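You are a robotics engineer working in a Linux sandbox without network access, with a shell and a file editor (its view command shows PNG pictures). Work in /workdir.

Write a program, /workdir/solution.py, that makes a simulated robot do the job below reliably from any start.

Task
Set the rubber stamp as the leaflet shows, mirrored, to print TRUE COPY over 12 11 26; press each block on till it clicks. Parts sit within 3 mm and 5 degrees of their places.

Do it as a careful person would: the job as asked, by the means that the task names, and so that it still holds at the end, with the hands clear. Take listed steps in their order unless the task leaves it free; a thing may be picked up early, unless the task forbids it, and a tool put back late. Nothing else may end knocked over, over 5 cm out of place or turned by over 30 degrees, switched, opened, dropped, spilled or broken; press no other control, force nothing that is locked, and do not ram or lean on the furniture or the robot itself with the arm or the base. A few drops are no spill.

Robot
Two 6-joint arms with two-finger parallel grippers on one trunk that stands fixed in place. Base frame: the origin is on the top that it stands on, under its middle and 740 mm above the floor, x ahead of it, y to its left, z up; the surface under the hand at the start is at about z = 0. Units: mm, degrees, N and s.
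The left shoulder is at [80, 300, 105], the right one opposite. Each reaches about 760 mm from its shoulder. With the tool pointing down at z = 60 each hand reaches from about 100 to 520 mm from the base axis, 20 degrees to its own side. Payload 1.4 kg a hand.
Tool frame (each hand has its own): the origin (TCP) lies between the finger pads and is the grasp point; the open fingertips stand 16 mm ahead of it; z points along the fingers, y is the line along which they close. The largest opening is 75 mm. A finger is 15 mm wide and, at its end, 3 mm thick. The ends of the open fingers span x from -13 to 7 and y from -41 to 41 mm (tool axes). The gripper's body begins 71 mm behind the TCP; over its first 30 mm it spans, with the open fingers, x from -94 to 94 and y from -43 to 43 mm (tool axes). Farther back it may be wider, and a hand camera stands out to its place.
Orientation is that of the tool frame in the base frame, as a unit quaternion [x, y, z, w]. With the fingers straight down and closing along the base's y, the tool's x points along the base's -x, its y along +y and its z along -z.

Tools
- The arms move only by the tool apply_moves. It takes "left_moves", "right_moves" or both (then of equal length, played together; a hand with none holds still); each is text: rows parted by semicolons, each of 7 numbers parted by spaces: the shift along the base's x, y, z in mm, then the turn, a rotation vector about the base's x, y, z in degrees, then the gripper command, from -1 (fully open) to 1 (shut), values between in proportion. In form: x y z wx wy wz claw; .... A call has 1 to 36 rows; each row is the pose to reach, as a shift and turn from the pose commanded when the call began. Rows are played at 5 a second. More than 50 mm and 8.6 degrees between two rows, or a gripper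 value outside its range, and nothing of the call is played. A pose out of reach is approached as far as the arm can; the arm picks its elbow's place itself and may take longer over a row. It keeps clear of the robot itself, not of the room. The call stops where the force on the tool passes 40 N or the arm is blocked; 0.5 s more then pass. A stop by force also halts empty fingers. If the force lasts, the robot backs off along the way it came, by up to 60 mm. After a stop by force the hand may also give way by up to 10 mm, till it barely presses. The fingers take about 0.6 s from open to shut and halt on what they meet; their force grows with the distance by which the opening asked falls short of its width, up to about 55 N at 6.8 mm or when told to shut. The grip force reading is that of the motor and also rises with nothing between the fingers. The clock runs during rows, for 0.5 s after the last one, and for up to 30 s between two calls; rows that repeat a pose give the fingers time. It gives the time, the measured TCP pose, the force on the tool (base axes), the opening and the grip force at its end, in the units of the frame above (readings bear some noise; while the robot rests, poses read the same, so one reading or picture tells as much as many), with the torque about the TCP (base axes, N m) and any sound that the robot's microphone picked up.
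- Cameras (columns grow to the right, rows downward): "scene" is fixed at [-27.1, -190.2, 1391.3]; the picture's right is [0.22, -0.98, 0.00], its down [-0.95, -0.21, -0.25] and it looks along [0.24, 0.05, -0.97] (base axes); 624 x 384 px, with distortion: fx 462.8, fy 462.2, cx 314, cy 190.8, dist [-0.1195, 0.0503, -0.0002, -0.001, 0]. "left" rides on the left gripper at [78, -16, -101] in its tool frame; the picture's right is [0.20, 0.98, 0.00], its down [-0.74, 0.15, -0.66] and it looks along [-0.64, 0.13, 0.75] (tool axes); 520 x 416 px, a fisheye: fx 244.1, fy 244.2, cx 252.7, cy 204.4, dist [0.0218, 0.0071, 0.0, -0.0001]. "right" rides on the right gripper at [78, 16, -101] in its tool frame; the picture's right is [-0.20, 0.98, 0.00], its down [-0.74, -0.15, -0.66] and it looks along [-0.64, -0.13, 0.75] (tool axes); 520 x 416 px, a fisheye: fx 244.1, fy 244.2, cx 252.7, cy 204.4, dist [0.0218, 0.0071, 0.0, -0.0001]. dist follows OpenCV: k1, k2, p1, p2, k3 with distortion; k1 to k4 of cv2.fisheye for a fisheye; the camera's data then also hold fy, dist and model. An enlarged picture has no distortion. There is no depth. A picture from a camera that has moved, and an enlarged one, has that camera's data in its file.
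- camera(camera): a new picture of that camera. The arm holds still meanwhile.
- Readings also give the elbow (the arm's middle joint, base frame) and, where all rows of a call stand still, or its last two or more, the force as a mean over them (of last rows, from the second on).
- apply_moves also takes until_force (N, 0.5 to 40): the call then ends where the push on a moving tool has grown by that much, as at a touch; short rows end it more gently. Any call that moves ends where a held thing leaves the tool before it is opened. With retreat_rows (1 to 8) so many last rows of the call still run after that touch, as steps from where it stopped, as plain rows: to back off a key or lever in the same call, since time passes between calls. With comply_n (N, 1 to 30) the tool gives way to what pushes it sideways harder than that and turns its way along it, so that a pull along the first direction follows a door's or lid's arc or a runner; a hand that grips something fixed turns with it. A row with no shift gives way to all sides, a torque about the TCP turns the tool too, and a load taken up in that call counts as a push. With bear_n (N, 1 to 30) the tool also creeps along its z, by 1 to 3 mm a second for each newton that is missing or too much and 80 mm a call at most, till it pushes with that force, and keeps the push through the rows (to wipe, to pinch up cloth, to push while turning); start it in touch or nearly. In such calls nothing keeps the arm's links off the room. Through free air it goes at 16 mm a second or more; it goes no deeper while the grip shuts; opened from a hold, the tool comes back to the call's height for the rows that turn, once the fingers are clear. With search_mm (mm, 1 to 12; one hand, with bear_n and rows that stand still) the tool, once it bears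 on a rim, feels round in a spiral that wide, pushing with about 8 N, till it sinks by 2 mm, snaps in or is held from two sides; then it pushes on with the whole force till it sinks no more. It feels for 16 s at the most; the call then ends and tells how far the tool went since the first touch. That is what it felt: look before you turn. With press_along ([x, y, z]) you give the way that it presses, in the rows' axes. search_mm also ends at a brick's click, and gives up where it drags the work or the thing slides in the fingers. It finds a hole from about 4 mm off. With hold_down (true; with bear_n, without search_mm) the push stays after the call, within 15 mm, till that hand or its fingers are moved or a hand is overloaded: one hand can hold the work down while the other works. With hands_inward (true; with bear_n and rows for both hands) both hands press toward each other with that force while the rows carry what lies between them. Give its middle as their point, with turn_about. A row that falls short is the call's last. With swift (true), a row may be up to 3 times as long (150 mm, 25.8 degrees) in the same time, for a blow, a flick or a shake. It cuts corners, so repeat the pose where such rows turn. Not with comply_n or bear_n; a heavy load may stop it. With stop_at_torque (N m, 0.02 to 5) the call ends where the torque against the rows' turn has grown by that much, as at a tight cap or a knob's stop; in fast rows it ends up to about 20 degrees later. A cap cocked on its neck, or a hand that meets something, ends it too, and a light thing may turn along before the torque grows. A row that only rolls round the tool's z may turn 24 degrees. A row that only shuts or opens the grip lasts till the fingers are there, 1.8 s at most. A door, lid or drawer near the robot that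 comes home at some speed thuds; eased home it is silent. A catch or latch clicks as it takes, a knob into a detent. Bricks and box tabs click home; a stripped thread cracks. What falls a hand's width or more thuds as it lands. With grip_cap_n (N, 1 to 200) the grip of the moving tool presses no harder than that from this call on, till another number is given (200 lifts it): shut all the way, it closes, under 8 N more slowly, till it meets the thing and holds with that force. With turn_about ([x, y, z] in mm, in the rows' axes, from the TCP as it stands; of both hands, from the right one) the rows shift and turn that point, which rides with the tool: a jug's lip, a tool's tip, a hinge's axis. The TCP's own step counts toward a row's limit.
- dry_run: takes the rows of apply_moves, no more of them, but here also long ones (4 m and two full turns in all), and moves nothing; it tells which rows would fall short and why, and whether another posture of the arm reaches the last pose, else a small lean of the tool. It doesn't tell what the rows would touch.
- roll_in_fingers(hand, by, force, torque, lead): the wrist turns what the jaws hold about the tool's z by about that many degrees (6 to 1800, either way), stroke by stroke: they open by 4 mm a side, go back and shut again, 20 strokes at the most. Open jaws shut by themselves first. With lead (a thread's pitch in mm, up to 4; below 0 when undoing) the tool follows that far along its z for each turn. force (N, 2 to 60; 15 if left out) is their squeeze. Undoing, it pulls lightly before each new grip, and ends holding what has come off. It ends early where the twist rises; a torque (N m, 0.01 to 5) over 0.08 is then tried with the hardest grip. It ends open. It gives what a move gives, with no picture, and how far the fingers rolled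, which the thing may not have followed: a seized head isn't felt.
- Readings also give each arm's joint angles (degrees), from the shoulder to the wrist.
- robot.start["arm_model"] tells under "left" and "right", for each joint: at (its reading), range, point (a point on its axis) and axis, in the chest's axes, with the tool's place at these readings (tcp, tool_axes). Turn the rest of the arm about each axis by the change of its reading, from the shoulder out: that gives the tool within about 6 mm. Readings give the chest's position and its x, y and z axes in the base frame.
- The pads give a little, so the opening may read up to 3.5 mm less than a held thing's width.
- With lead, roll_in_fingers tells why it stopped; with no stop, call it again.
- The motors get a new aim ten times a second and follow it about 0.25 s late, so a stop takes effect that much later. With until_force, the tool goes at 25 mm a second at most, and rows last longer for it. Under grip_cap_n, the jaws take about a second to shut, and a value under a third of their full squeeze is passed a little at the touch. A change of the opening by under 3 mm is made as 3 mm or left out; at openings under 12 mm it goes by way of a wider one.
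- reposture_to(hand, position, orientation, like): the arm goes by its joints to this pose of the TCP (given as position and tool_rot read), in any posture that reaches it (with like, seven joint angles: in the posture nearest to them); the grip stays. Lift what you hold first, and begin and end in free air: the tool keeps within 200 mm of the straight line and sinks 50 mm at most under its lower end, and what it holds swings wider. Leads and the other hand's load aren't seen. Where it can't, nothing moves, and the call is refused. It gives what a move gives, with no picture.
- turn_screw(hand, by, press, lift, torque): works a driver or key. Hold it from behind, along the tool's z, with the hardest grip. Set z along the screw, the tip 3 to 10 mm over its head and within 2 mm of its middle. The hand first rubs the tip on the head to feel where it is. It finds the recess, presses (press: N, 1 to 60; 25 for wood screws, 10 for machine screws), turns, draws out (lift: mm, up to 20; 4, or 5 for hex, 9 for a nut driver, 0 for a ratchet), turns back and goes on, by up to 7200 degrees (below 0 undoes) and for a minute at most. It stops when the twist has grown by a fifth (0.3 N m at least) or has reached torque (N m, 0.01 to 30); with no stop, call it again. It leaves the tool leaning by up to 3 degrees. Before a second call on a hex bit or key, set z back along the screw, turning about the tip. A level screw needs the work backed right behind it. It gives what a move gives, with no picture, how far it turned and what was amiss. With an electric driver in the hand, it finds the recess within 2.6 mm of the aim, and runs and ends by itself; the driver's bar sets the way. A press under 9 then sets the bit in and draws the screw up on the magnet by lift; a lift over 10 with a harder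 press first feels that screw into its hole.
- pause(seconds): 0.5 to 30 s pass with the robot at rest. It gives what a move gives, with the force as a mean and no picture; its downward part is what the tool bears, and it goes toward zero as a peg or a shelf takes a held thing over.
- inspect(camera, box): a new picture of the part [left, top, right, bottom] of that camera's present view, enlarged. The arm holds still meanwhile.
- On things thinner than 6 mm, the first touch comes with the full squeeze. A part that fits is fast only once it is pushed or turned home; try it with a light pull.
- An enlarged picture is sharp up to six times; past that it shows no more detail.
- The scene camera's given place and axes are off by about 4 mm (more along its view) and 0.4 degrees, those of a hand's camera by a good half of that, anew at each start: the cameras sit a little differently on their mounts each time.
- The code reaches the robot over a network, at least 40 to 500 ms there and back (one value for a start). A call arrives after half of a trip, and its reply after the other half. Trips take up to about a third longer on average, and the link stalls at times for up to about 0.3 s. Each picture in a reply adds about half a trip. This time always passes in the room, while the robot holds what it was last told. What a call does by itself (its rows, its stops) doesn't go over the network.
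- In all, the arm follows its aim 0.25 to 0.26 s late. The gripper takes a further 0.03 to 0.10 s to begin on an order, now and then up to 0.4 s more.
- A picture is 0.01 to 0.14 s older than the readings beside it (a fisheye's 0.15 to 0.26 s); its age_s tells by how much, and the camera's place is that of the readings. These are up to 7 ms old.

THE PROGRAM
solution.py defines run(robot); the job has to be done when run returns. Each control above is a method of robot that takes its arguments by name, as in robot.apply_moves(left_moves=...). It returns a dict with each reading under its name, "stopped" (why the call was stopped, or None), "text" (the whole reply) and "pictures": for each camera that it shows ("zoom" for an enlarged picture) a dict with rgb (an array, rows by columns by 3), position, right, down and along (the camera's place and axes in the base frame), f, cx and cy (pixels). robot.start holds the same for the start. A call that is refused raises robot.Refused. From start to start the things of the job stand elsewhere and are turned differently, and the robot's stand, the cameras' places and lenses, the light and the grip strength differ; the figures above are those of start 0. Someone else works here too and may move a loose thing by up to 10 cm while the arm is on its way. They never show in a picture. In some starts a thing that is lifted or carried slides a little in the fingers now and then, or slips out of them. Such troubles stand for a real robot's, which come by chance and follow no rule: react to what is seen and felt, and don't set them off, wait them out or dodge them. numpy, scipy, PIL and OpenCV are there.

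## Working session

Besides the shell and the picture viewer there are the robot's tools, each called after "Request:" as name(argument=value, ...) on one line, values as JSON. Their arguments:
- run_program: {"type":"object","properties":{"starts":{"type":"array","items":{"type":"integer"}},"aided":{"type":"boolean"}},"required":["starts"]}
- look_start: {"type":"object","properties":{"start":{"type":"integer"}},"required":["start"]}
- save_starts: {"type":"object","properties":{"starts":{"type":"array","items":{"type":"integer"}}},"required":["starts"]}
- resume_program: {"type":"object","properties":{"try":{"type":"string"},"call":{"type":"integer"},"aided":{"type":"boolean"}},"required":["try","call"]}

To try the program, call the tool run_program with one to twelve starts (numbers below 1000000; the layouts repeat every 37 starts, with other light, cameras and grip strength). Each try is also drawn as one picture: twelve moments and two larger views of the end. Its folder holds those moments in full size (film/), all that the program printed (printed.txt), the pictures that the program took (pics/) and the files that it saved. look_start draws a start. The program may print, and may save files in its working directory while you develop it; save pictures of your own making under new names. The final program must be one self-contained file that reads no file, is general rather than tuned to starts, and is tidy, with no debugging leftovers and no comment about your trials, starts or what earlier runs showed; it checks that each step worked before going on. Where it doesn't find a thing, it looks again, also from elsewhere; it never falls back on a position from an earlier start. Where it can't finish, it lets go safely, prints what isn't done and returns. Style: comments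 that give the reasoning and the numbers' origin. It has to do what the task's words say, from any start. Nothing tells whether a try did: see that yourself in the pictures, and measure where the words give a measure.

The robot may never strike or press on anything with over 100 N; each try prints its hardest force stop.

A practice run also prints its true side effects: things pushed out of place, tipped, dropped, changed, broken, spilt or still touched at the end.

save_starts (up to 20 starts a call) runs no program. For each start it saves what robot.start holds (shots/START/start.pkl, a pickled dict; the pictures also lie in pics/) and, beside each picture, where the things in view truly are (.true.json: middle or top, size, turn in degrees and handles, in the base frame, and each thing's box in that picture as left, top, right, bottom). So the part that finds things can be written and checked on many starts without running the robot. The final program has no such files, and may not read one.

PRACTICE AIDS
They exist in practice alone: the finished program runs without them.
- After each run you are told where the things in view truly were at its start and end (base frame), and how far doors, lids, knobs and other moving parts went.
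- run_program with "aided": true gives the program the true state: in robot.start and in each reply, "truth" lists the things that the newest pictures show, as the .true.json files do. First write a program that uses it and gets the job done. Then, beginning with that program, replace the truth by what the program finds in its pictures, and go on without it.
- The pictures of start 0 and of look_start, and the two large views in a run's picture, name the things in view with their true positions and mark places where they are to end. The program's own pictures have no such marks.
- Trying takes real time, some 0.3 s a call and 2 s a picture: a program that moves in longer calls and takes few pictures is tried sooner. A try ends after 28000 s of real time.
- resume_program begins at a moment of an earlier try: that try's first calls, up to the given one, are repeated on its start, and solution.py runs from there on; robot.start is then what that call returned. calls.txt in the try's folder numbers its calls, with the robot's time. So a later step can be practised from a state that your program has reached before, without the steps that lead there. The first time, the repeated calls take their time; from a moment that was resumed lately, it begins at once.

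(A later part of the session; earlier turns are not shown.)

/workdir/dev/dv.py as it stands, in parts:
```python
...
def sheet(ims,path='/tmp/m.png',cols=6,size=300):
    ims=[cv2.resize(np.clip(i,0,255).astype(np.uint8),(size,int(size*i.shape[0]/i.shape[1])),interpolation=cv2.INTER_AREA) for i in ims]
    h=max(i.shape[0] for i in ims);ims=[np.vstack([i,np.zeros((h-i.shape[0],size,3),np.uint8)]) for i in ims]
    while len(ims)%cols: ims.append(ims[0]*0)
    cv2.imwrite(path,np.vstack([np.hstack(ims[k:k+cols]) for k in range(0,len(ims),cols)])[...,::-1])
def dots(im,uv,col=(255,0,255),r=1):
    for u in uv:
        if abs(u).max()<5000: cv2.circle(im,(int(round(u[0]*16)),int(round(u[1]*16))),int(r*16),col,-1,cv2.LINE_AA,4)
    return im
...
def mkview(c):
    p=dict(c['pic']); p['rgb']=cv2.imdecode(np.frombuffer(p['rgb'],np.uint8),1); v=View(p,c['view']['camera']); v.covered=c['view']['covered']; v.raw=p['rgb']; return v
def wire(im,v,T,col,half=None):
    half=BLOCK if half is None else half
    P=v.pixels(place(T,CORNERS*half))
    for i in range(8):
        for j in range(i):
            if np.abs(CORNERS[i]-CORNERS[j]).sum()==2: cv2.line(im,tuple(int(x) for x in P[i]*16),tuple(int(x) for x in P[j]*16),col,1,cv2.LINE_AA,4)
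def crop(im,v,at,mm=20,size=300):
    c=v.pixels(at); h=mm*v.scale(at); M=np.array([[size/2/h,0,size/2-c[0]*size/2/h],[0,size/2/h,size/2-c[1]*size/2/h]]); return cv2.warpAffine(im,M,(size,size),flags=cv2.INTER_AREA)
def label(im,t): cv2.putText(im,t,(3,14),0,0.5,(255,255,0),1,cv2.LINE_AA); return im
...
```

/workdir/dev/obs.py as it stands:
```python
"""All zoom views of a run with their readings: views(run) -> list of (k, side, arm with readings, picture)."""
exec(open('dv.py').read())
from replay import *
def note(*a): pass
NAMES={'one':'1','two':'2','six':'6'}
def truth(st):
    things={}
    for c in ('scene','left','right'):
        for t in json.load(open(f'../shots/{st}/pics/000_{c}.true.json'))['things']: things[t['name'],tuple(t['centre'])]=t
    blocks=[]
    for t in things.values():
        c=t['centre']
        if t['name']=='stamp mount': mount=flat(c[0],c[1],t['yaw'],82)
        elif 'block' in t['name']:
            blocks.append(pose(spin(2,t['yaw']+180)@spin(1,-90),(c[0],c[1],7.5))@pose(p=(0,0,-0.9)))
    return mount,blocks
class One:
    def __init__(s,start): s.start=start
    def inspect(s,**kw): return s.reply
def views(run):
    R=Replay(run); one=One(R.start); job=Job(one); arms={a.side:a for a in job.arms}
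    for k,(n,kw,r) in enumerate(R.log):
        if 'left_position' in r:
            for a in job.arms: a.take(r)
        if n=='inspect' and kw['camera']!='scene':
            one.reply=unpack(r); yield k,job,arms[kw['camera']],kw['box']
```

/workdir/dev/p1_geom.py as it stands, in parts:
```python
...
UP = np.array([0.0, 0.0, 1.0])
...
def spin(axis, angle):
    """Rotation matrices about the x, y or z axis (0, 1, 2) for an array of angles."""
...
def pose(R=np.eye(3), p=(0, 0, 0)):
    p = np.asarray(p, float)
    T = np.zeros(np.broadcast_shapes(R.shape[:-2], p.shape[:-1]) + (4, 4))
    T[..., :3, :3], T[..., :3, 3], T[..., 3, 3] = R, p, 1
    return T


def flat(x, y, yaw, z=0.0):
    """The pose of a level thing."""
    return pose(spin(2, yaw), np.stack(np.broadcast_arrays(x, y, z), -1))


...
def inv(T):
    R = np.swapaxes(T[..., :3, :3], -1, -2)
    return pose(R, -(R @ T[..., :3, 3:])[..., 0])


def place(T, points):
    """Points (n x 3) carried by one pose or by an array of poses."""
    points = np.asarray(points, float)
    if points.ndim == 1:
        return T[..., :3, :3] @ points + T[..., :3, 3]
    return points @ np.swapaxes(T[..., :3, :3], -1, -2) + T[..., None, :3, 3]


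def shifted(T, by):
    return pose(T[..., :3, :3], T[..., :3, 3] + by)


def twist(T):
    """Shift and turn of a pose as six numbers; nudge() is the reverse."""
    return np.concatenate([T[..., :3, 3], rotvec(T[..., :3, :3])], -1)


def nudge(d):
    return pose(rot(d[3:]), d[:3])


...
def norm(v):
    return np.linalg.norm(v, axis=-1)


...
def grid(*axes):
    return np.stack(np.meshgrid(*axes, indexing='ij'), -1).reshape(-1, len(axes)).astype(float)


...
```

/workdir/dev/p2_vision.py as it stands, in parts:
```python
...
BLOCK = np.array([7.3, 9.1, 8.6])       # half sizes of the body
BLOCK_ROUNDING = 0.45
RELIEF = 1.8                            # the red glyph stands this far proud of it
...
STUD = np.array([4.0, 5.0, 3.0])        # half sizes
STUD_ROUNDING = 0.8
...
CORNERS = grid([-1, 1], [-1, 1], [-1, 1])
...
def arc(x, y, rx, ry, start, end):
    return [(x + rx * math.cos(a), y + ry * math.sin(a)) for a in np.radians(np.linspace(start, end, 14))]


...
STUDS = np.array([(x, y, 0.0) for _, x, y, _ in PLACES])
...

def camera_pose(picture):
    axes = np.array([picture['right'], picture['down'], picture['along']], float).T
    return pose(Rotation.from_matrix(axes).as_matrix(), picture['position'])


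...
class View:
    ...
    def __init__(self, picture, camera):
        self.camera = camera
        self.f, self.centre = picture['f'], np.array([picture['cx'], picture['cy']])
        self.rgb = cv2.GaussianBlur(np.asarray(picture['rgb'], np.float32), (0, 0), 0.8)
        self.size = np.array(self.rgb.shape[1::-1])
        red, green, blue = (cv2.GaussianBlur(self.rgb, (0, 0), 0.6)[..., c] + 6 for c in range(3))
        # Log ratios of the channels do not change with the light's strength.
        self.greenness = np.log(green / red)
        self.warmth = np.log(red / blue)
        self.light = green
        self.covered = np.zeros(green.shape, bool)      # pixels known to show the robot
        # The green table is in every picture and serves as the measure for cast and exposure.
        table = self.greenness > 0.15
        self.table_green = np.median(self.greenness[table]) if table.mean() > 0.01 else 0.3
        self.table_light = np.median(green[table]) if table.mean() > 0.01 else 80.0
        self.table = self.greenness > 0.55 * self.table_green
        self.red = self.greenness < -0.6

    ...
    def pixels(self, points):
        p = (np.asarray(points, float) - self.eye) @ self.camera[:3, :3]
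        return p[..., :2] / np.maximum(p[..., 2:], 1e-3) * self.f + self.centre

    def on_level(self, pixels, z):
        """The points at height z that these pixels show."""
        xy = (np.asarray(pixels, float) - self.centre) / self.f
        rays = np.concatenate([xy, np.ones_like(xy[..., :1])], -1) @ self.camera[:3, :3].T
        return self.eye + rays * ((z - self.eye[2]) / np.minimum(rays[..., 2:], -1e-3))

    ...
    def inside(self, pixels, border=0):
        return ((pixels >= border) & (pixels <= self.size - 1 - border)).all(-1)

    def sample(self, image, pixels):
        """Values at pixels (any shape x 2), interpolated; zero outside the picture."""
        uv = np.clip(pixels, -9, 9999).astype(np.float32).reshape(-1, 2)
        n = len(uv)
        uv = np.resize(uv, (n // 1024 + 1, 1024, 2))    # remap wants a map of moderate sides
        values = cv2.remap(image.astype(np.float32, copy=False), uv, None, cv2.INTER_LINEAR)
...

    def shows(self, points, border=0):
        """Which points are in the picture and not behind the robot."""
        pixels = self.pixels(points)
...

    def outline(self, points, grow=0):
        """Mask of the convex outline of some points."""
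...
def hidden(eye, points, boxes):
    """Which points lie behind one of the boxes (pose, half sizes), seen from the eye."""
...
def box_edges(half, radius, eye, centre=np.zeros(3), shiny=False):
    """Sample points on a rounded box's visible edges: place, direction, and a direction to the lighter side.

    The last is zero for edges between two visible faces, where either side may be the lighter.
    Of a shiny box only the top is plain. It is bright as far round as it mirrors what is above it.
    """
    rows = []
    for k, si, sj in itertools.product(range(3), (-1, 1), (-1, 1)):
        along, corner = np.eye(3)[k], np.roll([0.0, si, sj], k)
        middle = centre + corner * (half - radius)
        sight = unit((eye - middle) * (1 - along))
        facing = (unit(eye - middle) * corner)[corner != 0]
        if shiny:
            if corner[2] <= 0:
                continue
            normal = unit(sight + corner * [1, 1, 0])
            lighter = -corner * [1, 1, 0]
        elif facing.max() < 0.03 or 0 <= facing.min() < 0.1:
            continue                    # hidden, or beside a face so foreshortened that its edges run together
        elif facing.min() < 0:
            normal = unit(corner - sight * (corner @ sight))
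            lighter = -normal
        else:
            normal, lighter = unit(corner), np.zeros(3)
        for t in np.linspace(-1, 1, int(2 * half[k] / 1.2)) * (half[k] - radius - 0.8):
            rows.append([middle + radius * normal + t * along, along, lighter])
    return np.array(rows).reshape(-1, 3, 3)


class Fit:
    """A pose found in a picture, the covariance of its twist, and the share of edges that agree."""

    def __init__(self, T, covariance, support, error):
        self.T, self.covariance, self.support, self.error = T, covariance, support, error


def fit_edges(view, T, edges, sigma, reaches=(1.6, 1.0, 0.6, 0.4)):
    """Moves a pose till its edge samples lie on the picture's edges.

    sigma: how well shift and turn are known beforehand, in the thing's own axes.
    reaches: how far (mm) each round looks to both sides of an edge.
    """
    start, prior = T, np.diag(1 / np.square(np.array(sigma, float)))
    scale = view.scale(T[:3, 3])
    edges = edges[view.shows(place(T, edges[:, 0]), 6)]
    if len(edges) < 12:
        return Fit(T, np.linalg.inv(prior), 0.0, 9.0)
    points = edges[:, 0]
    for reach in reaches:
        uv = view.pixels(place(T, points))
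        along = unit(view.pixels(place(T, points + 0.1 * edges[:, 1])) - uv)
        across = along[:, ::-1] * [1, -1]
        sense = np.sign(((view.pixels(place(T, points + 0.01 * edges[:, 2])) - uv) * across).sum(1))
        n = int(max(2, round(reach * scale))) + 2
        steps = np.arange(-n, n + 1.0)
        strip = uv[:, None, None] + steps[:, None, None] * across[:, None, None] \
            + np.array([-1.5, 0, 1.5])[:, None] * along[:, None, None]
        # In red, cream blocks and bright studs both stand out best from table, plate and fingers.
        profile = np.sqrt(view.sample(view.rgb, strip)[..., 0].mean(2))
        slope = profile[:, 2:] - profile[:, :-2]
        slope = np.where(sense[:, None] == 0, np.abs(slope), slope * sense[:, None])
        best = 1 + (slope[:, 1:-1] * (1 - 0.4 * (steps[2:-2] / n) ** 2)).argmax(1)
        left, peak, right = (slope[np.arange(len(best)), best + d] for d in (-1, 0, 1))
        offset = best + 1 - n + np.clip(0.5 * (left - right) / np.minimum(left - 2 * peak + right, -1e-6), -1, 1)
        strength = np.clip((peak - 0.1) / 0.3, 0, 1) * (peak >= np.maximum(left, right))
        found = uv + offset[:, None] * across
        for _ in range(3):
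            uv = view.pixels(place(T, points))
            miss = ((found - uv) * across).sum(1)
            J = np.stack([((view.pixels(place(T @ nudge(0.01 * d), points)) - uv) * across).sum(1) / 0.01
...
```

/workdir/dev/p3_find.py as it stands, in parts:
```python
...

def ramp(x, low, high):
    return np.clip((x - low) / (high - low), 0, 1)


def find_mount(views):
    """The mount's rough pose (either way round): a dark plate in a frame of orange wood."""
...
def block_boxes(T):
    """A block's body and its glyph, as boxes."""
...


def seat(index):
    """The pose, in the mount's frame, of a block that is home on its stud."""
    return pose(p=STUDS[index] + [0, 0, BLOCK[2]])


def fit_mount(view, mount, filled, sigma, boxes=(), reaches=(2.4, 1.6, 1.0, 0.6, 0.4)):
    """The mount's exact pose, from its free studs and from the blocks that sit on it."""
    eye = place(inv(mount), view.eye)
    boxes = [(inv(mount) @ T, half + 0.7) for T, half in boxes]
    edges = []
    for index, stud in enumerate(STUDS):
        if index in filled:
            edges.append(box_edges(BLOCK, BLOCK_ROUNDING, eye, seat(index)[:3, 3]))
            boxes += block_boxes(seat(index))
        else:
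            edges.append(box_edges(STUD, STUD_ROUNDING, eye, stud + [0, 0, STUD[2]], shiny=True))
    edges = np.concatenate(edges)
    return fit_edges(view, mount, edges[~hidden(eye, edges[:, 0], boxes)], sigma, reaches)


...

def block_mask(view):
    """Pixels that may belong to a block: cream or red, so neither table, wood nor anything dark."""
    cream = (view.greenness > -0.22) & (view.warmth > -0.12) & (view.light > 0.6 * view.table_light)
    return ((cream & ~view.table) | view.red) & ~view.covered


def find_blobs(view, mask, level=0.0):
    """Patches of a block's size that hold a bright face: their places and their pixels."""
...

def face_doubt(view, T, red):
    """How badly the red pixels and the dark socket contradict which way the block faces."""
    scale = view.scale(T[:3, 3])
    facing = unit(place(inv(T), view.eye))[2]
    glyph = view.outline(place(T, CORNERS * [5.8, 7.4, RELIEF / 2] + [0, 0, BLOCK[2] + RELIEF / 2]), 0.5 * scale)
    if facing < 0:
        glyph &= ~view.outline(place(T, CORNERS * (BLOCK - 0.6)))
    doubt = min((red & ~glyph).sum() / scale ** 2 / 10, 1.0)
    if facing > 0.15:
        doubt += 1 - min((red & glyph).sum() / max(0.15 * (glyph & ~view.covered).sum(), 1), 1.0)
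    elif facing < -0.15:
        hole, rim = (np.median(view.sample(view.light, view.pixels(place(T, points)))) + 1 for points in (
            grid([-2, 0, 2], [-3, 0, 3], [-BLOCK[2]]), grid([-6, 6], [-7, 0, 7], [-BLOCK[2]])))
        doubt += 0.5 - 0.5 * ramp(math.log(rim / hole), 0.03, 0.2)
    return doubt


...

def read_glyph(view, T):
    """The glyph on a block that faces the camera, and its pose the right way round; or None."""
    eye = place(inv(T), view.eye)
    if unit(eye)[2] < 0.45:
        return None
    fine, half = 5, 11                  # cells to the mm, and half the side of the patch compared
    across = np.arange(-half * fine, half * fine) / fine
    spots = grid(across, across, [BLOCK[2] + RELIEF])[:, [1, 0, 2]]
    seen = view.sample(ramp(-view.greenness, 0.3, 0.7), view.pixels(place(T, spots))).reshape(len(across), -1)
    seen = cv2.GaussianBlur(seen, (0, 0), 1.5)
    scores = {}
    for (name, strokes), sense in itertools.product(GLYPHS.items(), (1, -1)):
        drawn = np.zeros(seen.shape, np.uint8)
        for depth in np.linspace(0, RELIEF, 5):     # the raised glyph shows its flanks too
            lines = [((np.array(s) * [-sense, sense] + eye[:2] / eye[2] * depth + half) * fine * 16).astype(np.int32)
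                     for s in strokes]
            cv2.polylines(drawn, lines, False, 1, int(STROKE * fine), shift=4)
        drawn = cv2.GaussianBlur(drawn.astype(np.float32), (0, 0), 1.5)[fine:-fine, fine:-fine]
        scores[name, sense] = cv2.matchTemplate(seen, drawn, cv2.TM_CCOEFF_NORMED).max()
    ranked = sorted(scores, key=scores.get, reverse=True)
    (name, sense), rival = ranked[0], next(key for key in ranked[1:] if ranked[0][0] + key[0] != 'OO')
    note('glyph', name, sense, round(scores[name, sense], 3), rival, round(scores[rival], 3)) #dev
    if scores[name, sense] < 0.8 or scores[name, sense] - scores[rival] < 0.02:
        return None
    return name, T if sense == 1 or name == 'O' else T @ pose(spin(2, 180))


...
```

View /tmp/m.png

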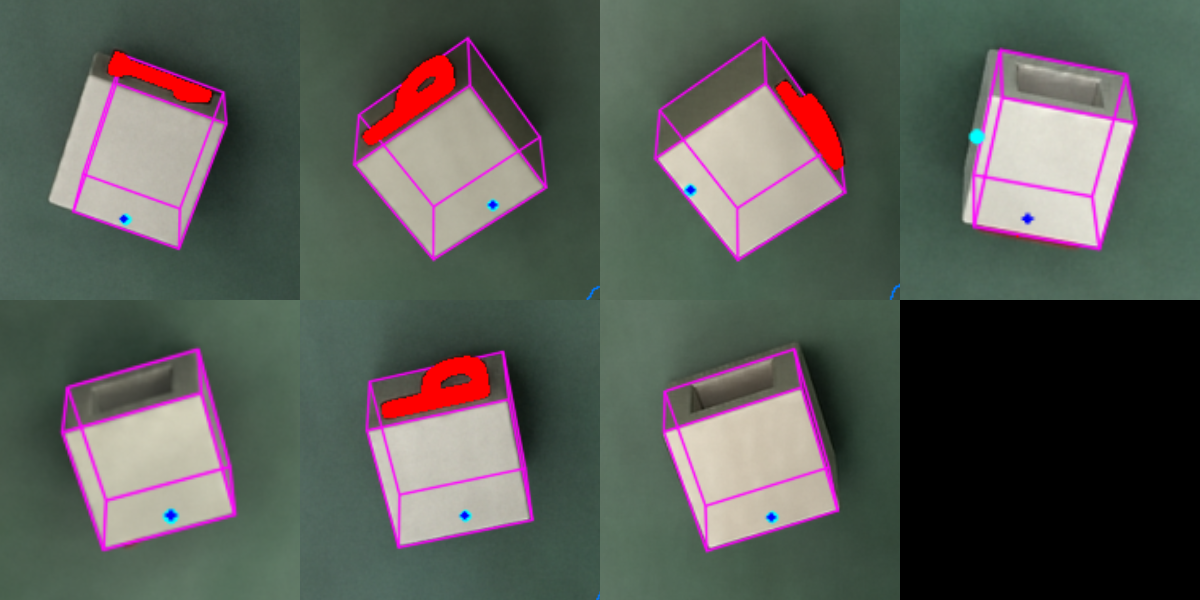

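```bash
cd /workdir/dev; python3 - <<'EOF'
s=open('p2_vision.py').read()
s=s.replace('''        self.light = green
''','''        self.light = green
        # In red, cream blocks and bright studs both stand out best; the root evens out the grain.
        self.relief = np.sqrt(self.rgb[..., 0])
''')
s=s.replace('''        elif facing.max() < 0.03 or 0 <= facing.min() < 0.1:
            continue                    # hidden, or beside a face so foreshortened that its edges run together
''','''        elif facing.max() < 0.1:
            continue                    # hidden, or behind a face so foreshortened that its edges run together
''')
s=s[:s.index('class Fit:')]+'''class Fit:
    """A pose found in a picture and the covariance of its twist.

    support: the share of its edges that were found. length: how many mm of plain edge it explains.
    """

    def __init__(self, T, covariance, support=0.0, length=0.0):
        self.T, self.covariance, self.support, self.length = T, covariance, support, length


def edge_pixels(view, T, edges):
    """Each sample's pixel, the directions along and across its edge, and which side is lighter (0: either)."""
    uv, ahead, aside = (view.pixels(place(T, edges[:, 0] + 0.01 * step)) for step in (0, edges[:, 1], edges[:, 2]))
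    along = (ahead - uv) / norm(ahead - uv)[:, None]
    across = along[:, ::-1] * [1, -1]
    return uv, along, across, np.sign(((aside - uv) * across).sum(1))


def likely_shifts(view, T, edges, span):
    """The three shifts across the view, up to span mm, at which the edges best meet the picture's."""
    scale = view.scale(T[:3, 3])
    uv, _, across, sense = edge_pixels(view, T, edges)
    steps = np.arange(-span, span + 0.1, 0.5)
    shifts = grid(steps, steps)
    at = uv + scale * shifts[:, None]
    rise = view.sample(view.relief, at + 0.6 * scale * across) - view.sample(view.relief, at - 0.6 * scale * across)
    rise = np.where(sense == 0, np.abs(rise), rise * sense) * view.inside(at, scale)
    score = (np.clip(rise / 2, -0.3, 1).mean(1) - 0.03 * (norm(shifts) / span) ** 2).astype(np.float32)
    peaks = np.nonzero(score == cv2.dilate(score.reshape(len(steps), -1), np.ones((7, 7))).ravel())[0]
    return shifts[peaks[np.argsort(-score[peaks])[:3]]] @ view.camera[:3, :2].T


def fit_edges(view, expected, edges_at, sigma, span=0.0):
    """Moves a pose till its edges lie on the picture's.

    edges_at: gives the visible edge samples for a pose.
    sigma: how well shift and turn are known beforehand, in the thing's own axes.
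    span: how far (mm) to search first, if the pose may be off by more than 2 mm.
    """
    prior = np.diag(1 / np.square(np.array(sigma, float)))
    best = Fit(expected, np.linalg.inv(prior))

    def shown(T):
        edges = edges_at(T)
        return edges[view.shows(place(T, edges[:, 0]), 6)]

    def merit(fit):
        off = twist(inv(expected) @ fit.T)
        return fit.length - 0.5 * off @ prior @ off
    edges = shown(expected)
    if len(edges) < 12:
        return best
    for shift in likely_shifts(view, expected, edges, span) if span else [0]:
        fit = Fit(shifted(expected, shift), None)
        for reaches in ((2.0, 1.4, 1.0), (0.7, 0.5)):
            edges = shown(fit.T)
            fit = snap_edges(view, fit.T, edges, expected, prior, reaches) if len(edges) >= 12 else best
        best = max(best, fit, key=merit)
    return best


def snap_edges(view, T, edges, expected, prior, reaches):
    """Rounds of finding the nearest edges, within so many mm to both sides, and moving the pose to them."""
    scale, points = view.scale(T[:3, 3]), edges[:, 0]
    for reach in reaches:
        uv, along, across, sense = edge_pixels(view, T, edges)
        n = int(max(2, round(reach * scale))) + 2
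        steps = np.arange(-n, n + 1.0)
        strip = uv[:, None, None] + steps[:, None, None] * across[:, None, None] \\
            + np.array([-1.5, 0, 1.5])[:, None] * along[:, None, None]
        profile = view.sample(view.relief, strip).mean(2)
        slope = profile[:, 2:] - profile[:, :-2]
        slope = np.where(sense[:, None] == 0, np.abs(slope), slope * sense[:, None])
        best = 1 + (slope[:, 1:-1] * (1 - 0.4 * (steps[2:-2] / n) ** 2)).argmax(1)
        left, peak, right = (slope[np.arange(len(best)), best + d] for d in (-1, 0, 1))
        offset = best + 1 - n + np.clip(0.5 * (left - right) / np.minimum(left - 2 * peak + right, -1e-6), -1, 1)
        peak = peak * (peak >= np.maximum(left, right))
        found = uv + offset[:, None] * across
        J = np.stack([((view.pixels(place(T @ nudge(0.01 * d), points)) - uv) * across).sum(1) / 0.01
                      for d in np.eye(6)], 1)
        miss = offset
        for _ in range(3):
            # Neighbouring samples err alike, so each counts as good to 0.3 mm only.
            weight = ramp(peak, 0.1, 0.4) / (1 + (miss / (0.35 * reach * scale + 0.3)) ** 2) ** 2 / (0.3 * scale) ** 2
            information = J.T @ (J * weight[:, None]) + prior
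            T = T @ nudge(np.linalg.solve(information, J.T @ (weight * miss) - prior @ twist(inv(expected) @ T)))
            miss = ((found - view.pixels(place(T, points))) * across).sum(1)
    near = np.exp(-(miss / max(0.25 * scale, 0.9)) ** 2)
    return Fit(T, np.linalg.inv(information), np.mean((peak > 0.16) & (near > 0.37)), 1.2 * near @ ramp(peak, 0.1, 0.7))
'''
s=s.replace('''def camera_pose(picture):''','''def ramp(x, low, high):
    return np.clip((x - low) / (high - low), 0, 1)


def camera_pose(picture):''')
open('p2_vision.py','w').write(s)

s=open('p3_find.py').read()
s=s.replace('''def ramp(x, low, high):
    return np.clip((x - low) / (high - low), 0, 1)


''','')
a=s.index('def fit_mount('); b=s.index('def block_mask(')
s=s[:a]+'''def fit_mount(view, mount, filled, sigma, span=0.0, boxes=()):
    """The mount's exact pose, from its free studs and from the blocks that sit on it."""
    eye = place(inv(mount), view.eye)
    boxes = [(inv(mount) @ T, half + 1.5) for T, half in boxes]
    edges = []
    for index, stud in enumerate(STUDS):
        if index in filled:
            edges.append(box_edges(BLOCK, BLOCK_ROUNDING, eye, seat(index)[:3, 3]))
            boxes += block_boxes(seat(index))
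        else:
            edges.append(box_edges(STUD, STUD_ROUNDING, eye, stud + [0, 0, STUD[2]], shiny=True))
    edges = np.concatenate(edges)
    edges = edges[~hidden(eye, edges[:, 0], boxes)]
    return fit_edges(view, mount, lambda T: edges, sigma, span)


def fit_block(view, expected, sigma, span=0.0, boxes=()):
    """A block's exact pose. The glyph and the given boxes may hide some of its edges."""
    def edges_at(T):
        edges = box_edges(BLOCK, BLOCK_ROUNDING, place(inv(T), view.eye))
        return edges[~hidden(view.eye, place(T, edges[:, 0]), block_boxes(T)[1:] + list(boxes))]
    return fit_edges(view, expected, edges_at, sigma, span)


'''+s[b:]
s=s.replace('''    return ((cream & ~view.table) | view.red) & ~view.covered
''','''    red = cv2.dilate(view.red.astype(np.uint8), np.ones((5, 5))) > 0     # with its blurred rim
    return (cream | red) & ~view.table & ~view.covered
''')
a=s.index('def face_doubt('); b=s.index('def read_glyph(')
s=s[:a]+'''def face_doubt(view, T, boxes=()):
    """How badly the picture contradicts which way a block faces: glyph red, socket hollow, other faces plain."""
    scale, eye = view.scale(T[:3, 3]), place(inv(T), view.eye)
    red = view.red & view.outline(place(T, CORNERS * (BLOCK + 2.5)))
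    glyph = view.outline(place(block_boxes(T)[1][0], CORNERS * block_boxes(T)[1][1]), 0.5 * scale)
    if eye[2] < BLOCK[2]:
        glyph &= ~view.outline(place(T, CORNERS * (BLOCK - 0.6)))
    doubt = min((red & ~glyph).sum() / scale ** 2 / 6, 1.0)
    across = grid([1], np.linspace(-1, 1, 12), np.linspace(-1, 1, 12))
    for axis in range(3):
        sense = np.sign(eye[axis])
        points = place(T, np.roll(across * [sense, 0.75, 0.75], axis, 1) * BLOCK)
        shown = view.shows(points) & ~hidden(view.eye, points, boxes)
        weight = ramp((abs(eye[axis]) - BLOCK[axis]) / norm(eye), 0.1, 0.25) * (shown.mean() > 0.6)
        if weight and axis == 2 and sense > 0:
            doubt += weight * (1 - ramp(view.sample(view.red, view.pixels(points[shown])).mean(), 0.03, 0.15))
        elif weight:
            # Shading changes evenly over a plain face; what is left over comes from a socket or a glyph.
            light = np.log(view.sample(view.light, view.pixels(points[shown])))
            terms = np.c_[across, across[:, 1:] ** 2][shown]
            rough = np.std(light - terms @ np.linalg.lstsq(terms, light, rcond=None)[0])
            _ROUGH.append((axis, weight, rough)) #dev
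            doubt += 0.7 * weight * abs(ramp(rough, 0.025, 0.06) - (axis == 2))
    return doubt
_ROUGH = [] #dev


def resting_block(view, pixels, level=0.0):
    """The pose of the block that a patch shows, on whichever face it rests; None if that is not plain."""
    rows, columns = np.nonzero(pixels)
    spots = np.stack([columns, rows], 1)
    middle = view.on_level(spots.mean(0), level + 8)
    cream = spots[view.greenness[rows, columns] > -0.22]
    if len(cream) < 30:
        return None
    # First the yaw of a like cube, from the outline's reach in 24 directions.
    ways = np.array(arc(0, 0, 1, 1, 0, 166) + arc(0, 0, 1, 1, 180, 346))
    cubes = flat(middle[0], middle[1], np.arange(0.0, 90, 3), level + 8.3)
    miss = (cream @ ways.T).max(0) - (view.pixels(place(cubes, CORNERS * 8.3)) @ ways.T).max(1)
    slide = miss @ np.linalg.pinv(ways).T
    cost = np.abs(miss - slide @ ways.T).mean(1)
    peaks = [k for k in np.argsort(cost) if cost[k] <= min(cost[k - 1], cost[(k + 1) % len(cost)])][:2]
    ranked = []
    for k, quarter, (axis, rest) in itertools.product(peaks, (0, 90), (
            (0, spin(1, -90)), (1, spin(0, 90)), (2, np.eye(3)))):
        centre = view.on_level(view.pixels(cubes[k, :3, 3]) + slide[k], level + BLOCK[axis])
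        sigma = np.r_[np.where(np.arange(3) == axis, 2.0, 5.0), np.where(np.arange(3) == axis, 8.0, 1.0)]
        for flip in (np.eye(3), spin(1 if axis == 1 else 0, 180)):
            R = cubes[k, :3, :3] @ spin(2, quarter) @ rest @ flip
            fit = fit_block(view, pose(R, centre + RELIEF * max(-R[2, 2], 0) * UP), sigma, 3.0)
            ranked.append((fit.support + fit.length / 150 - 0.5 * face_doubt(view, fit.T), fit))
    score, fit = max(ranked, key=lambda entry: entry[0])
    rival = max(other for other, each in ranked if each.T[:3, 2] @ fit.T[:3, 2] < 0.5)
    note('   resting', round(score, 2), round(rival, 2), round(fit.support, 2), round(fit.length), round(face_doubt(view, fit.T), 2)) #dev
    return fit if fit.support > 0.6 and score > max(rival + 0.12, 0.9) else None


'''+s[b:]
open('p3_find.py','w').write(s)
EOF
cat > /tmp/a.py <<'EOF'
exec(open('obs.py').read())
N=[]
def note(*a): N.append(a)
ims=[];RR=[]
for st in (0,3,9,22):
    _,tb=truth(st)
    for c in pickle.load(open(f'/tmp/cap_012_start{st}.pkl','rb')):
        if c['kind']!='look': continue
        v=mkview(c); t0=time.time()
        bl=find_blobs(v,block_mask(v)); px=max(bl,key=lambda b:(b[1]&c['pixels']).sum())[1]
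        f=resting_block(v,px); dt=time.time()-t0
        T=f.T if f else c['T']; t=min(tb,key=lambda t:norm(t[:3,3]-T[:3,3]))
        _ROUGH.clear(); face_doubt(v,T); RR+=_ROUGH
        im=v.raw.copy(); wire(im,v,T,(255,0,255) if f else (0,0,255)); dots(im,v.pixels(place(T,[[0,0,10.]])),(0,255,255),3)
        im=crop(im,v,T[:3,3],17,200); label(im,f"{st}/{c['k']} "+' '.join(str(x) for x in N[-1][1:5])); ims.append(im)
        if N[-1][1]-N[-1][2]<0.3 or N[-1][5]>0.2: print(st,c['k'],N[-1],T[2,:3],round(dt,1))
print(len(ims),dt); sheet(ims,cols=9,size=200)
RR=np.array(RR); print('socket',np.sort(RR[RR[:,0]==2,2])); print('plain',np.sort(RR[RR[:,0]<2,2])[-30:].round(3)*100)
EOF
python3 - < /tmp/a.py
```

```text
0 88 ('   resting', np.float64(1.8), np.float64(1.52), np.float64(0.92), 132, np.float64(0.0)) [ 1.    0.01 -0.  ] 0.3
52 0.2132551670074463
socket [0.09 0.1  0.1  0.12 0.12 0.12 0.13 0.13 0.13 0.14 0.14 0.15 0.16]
plain [1.2 1.2 1.2 1.2 1.2 1.2 1.3 1.3 1.3 1.3 1.3 1.3 1.3 1.3 1.4 1.4 1.4 1.4 1.4 1.4 1.4 1.5 1.5 1.9 1.9 2.1 2.3 2.4 2.4 2.5]
```

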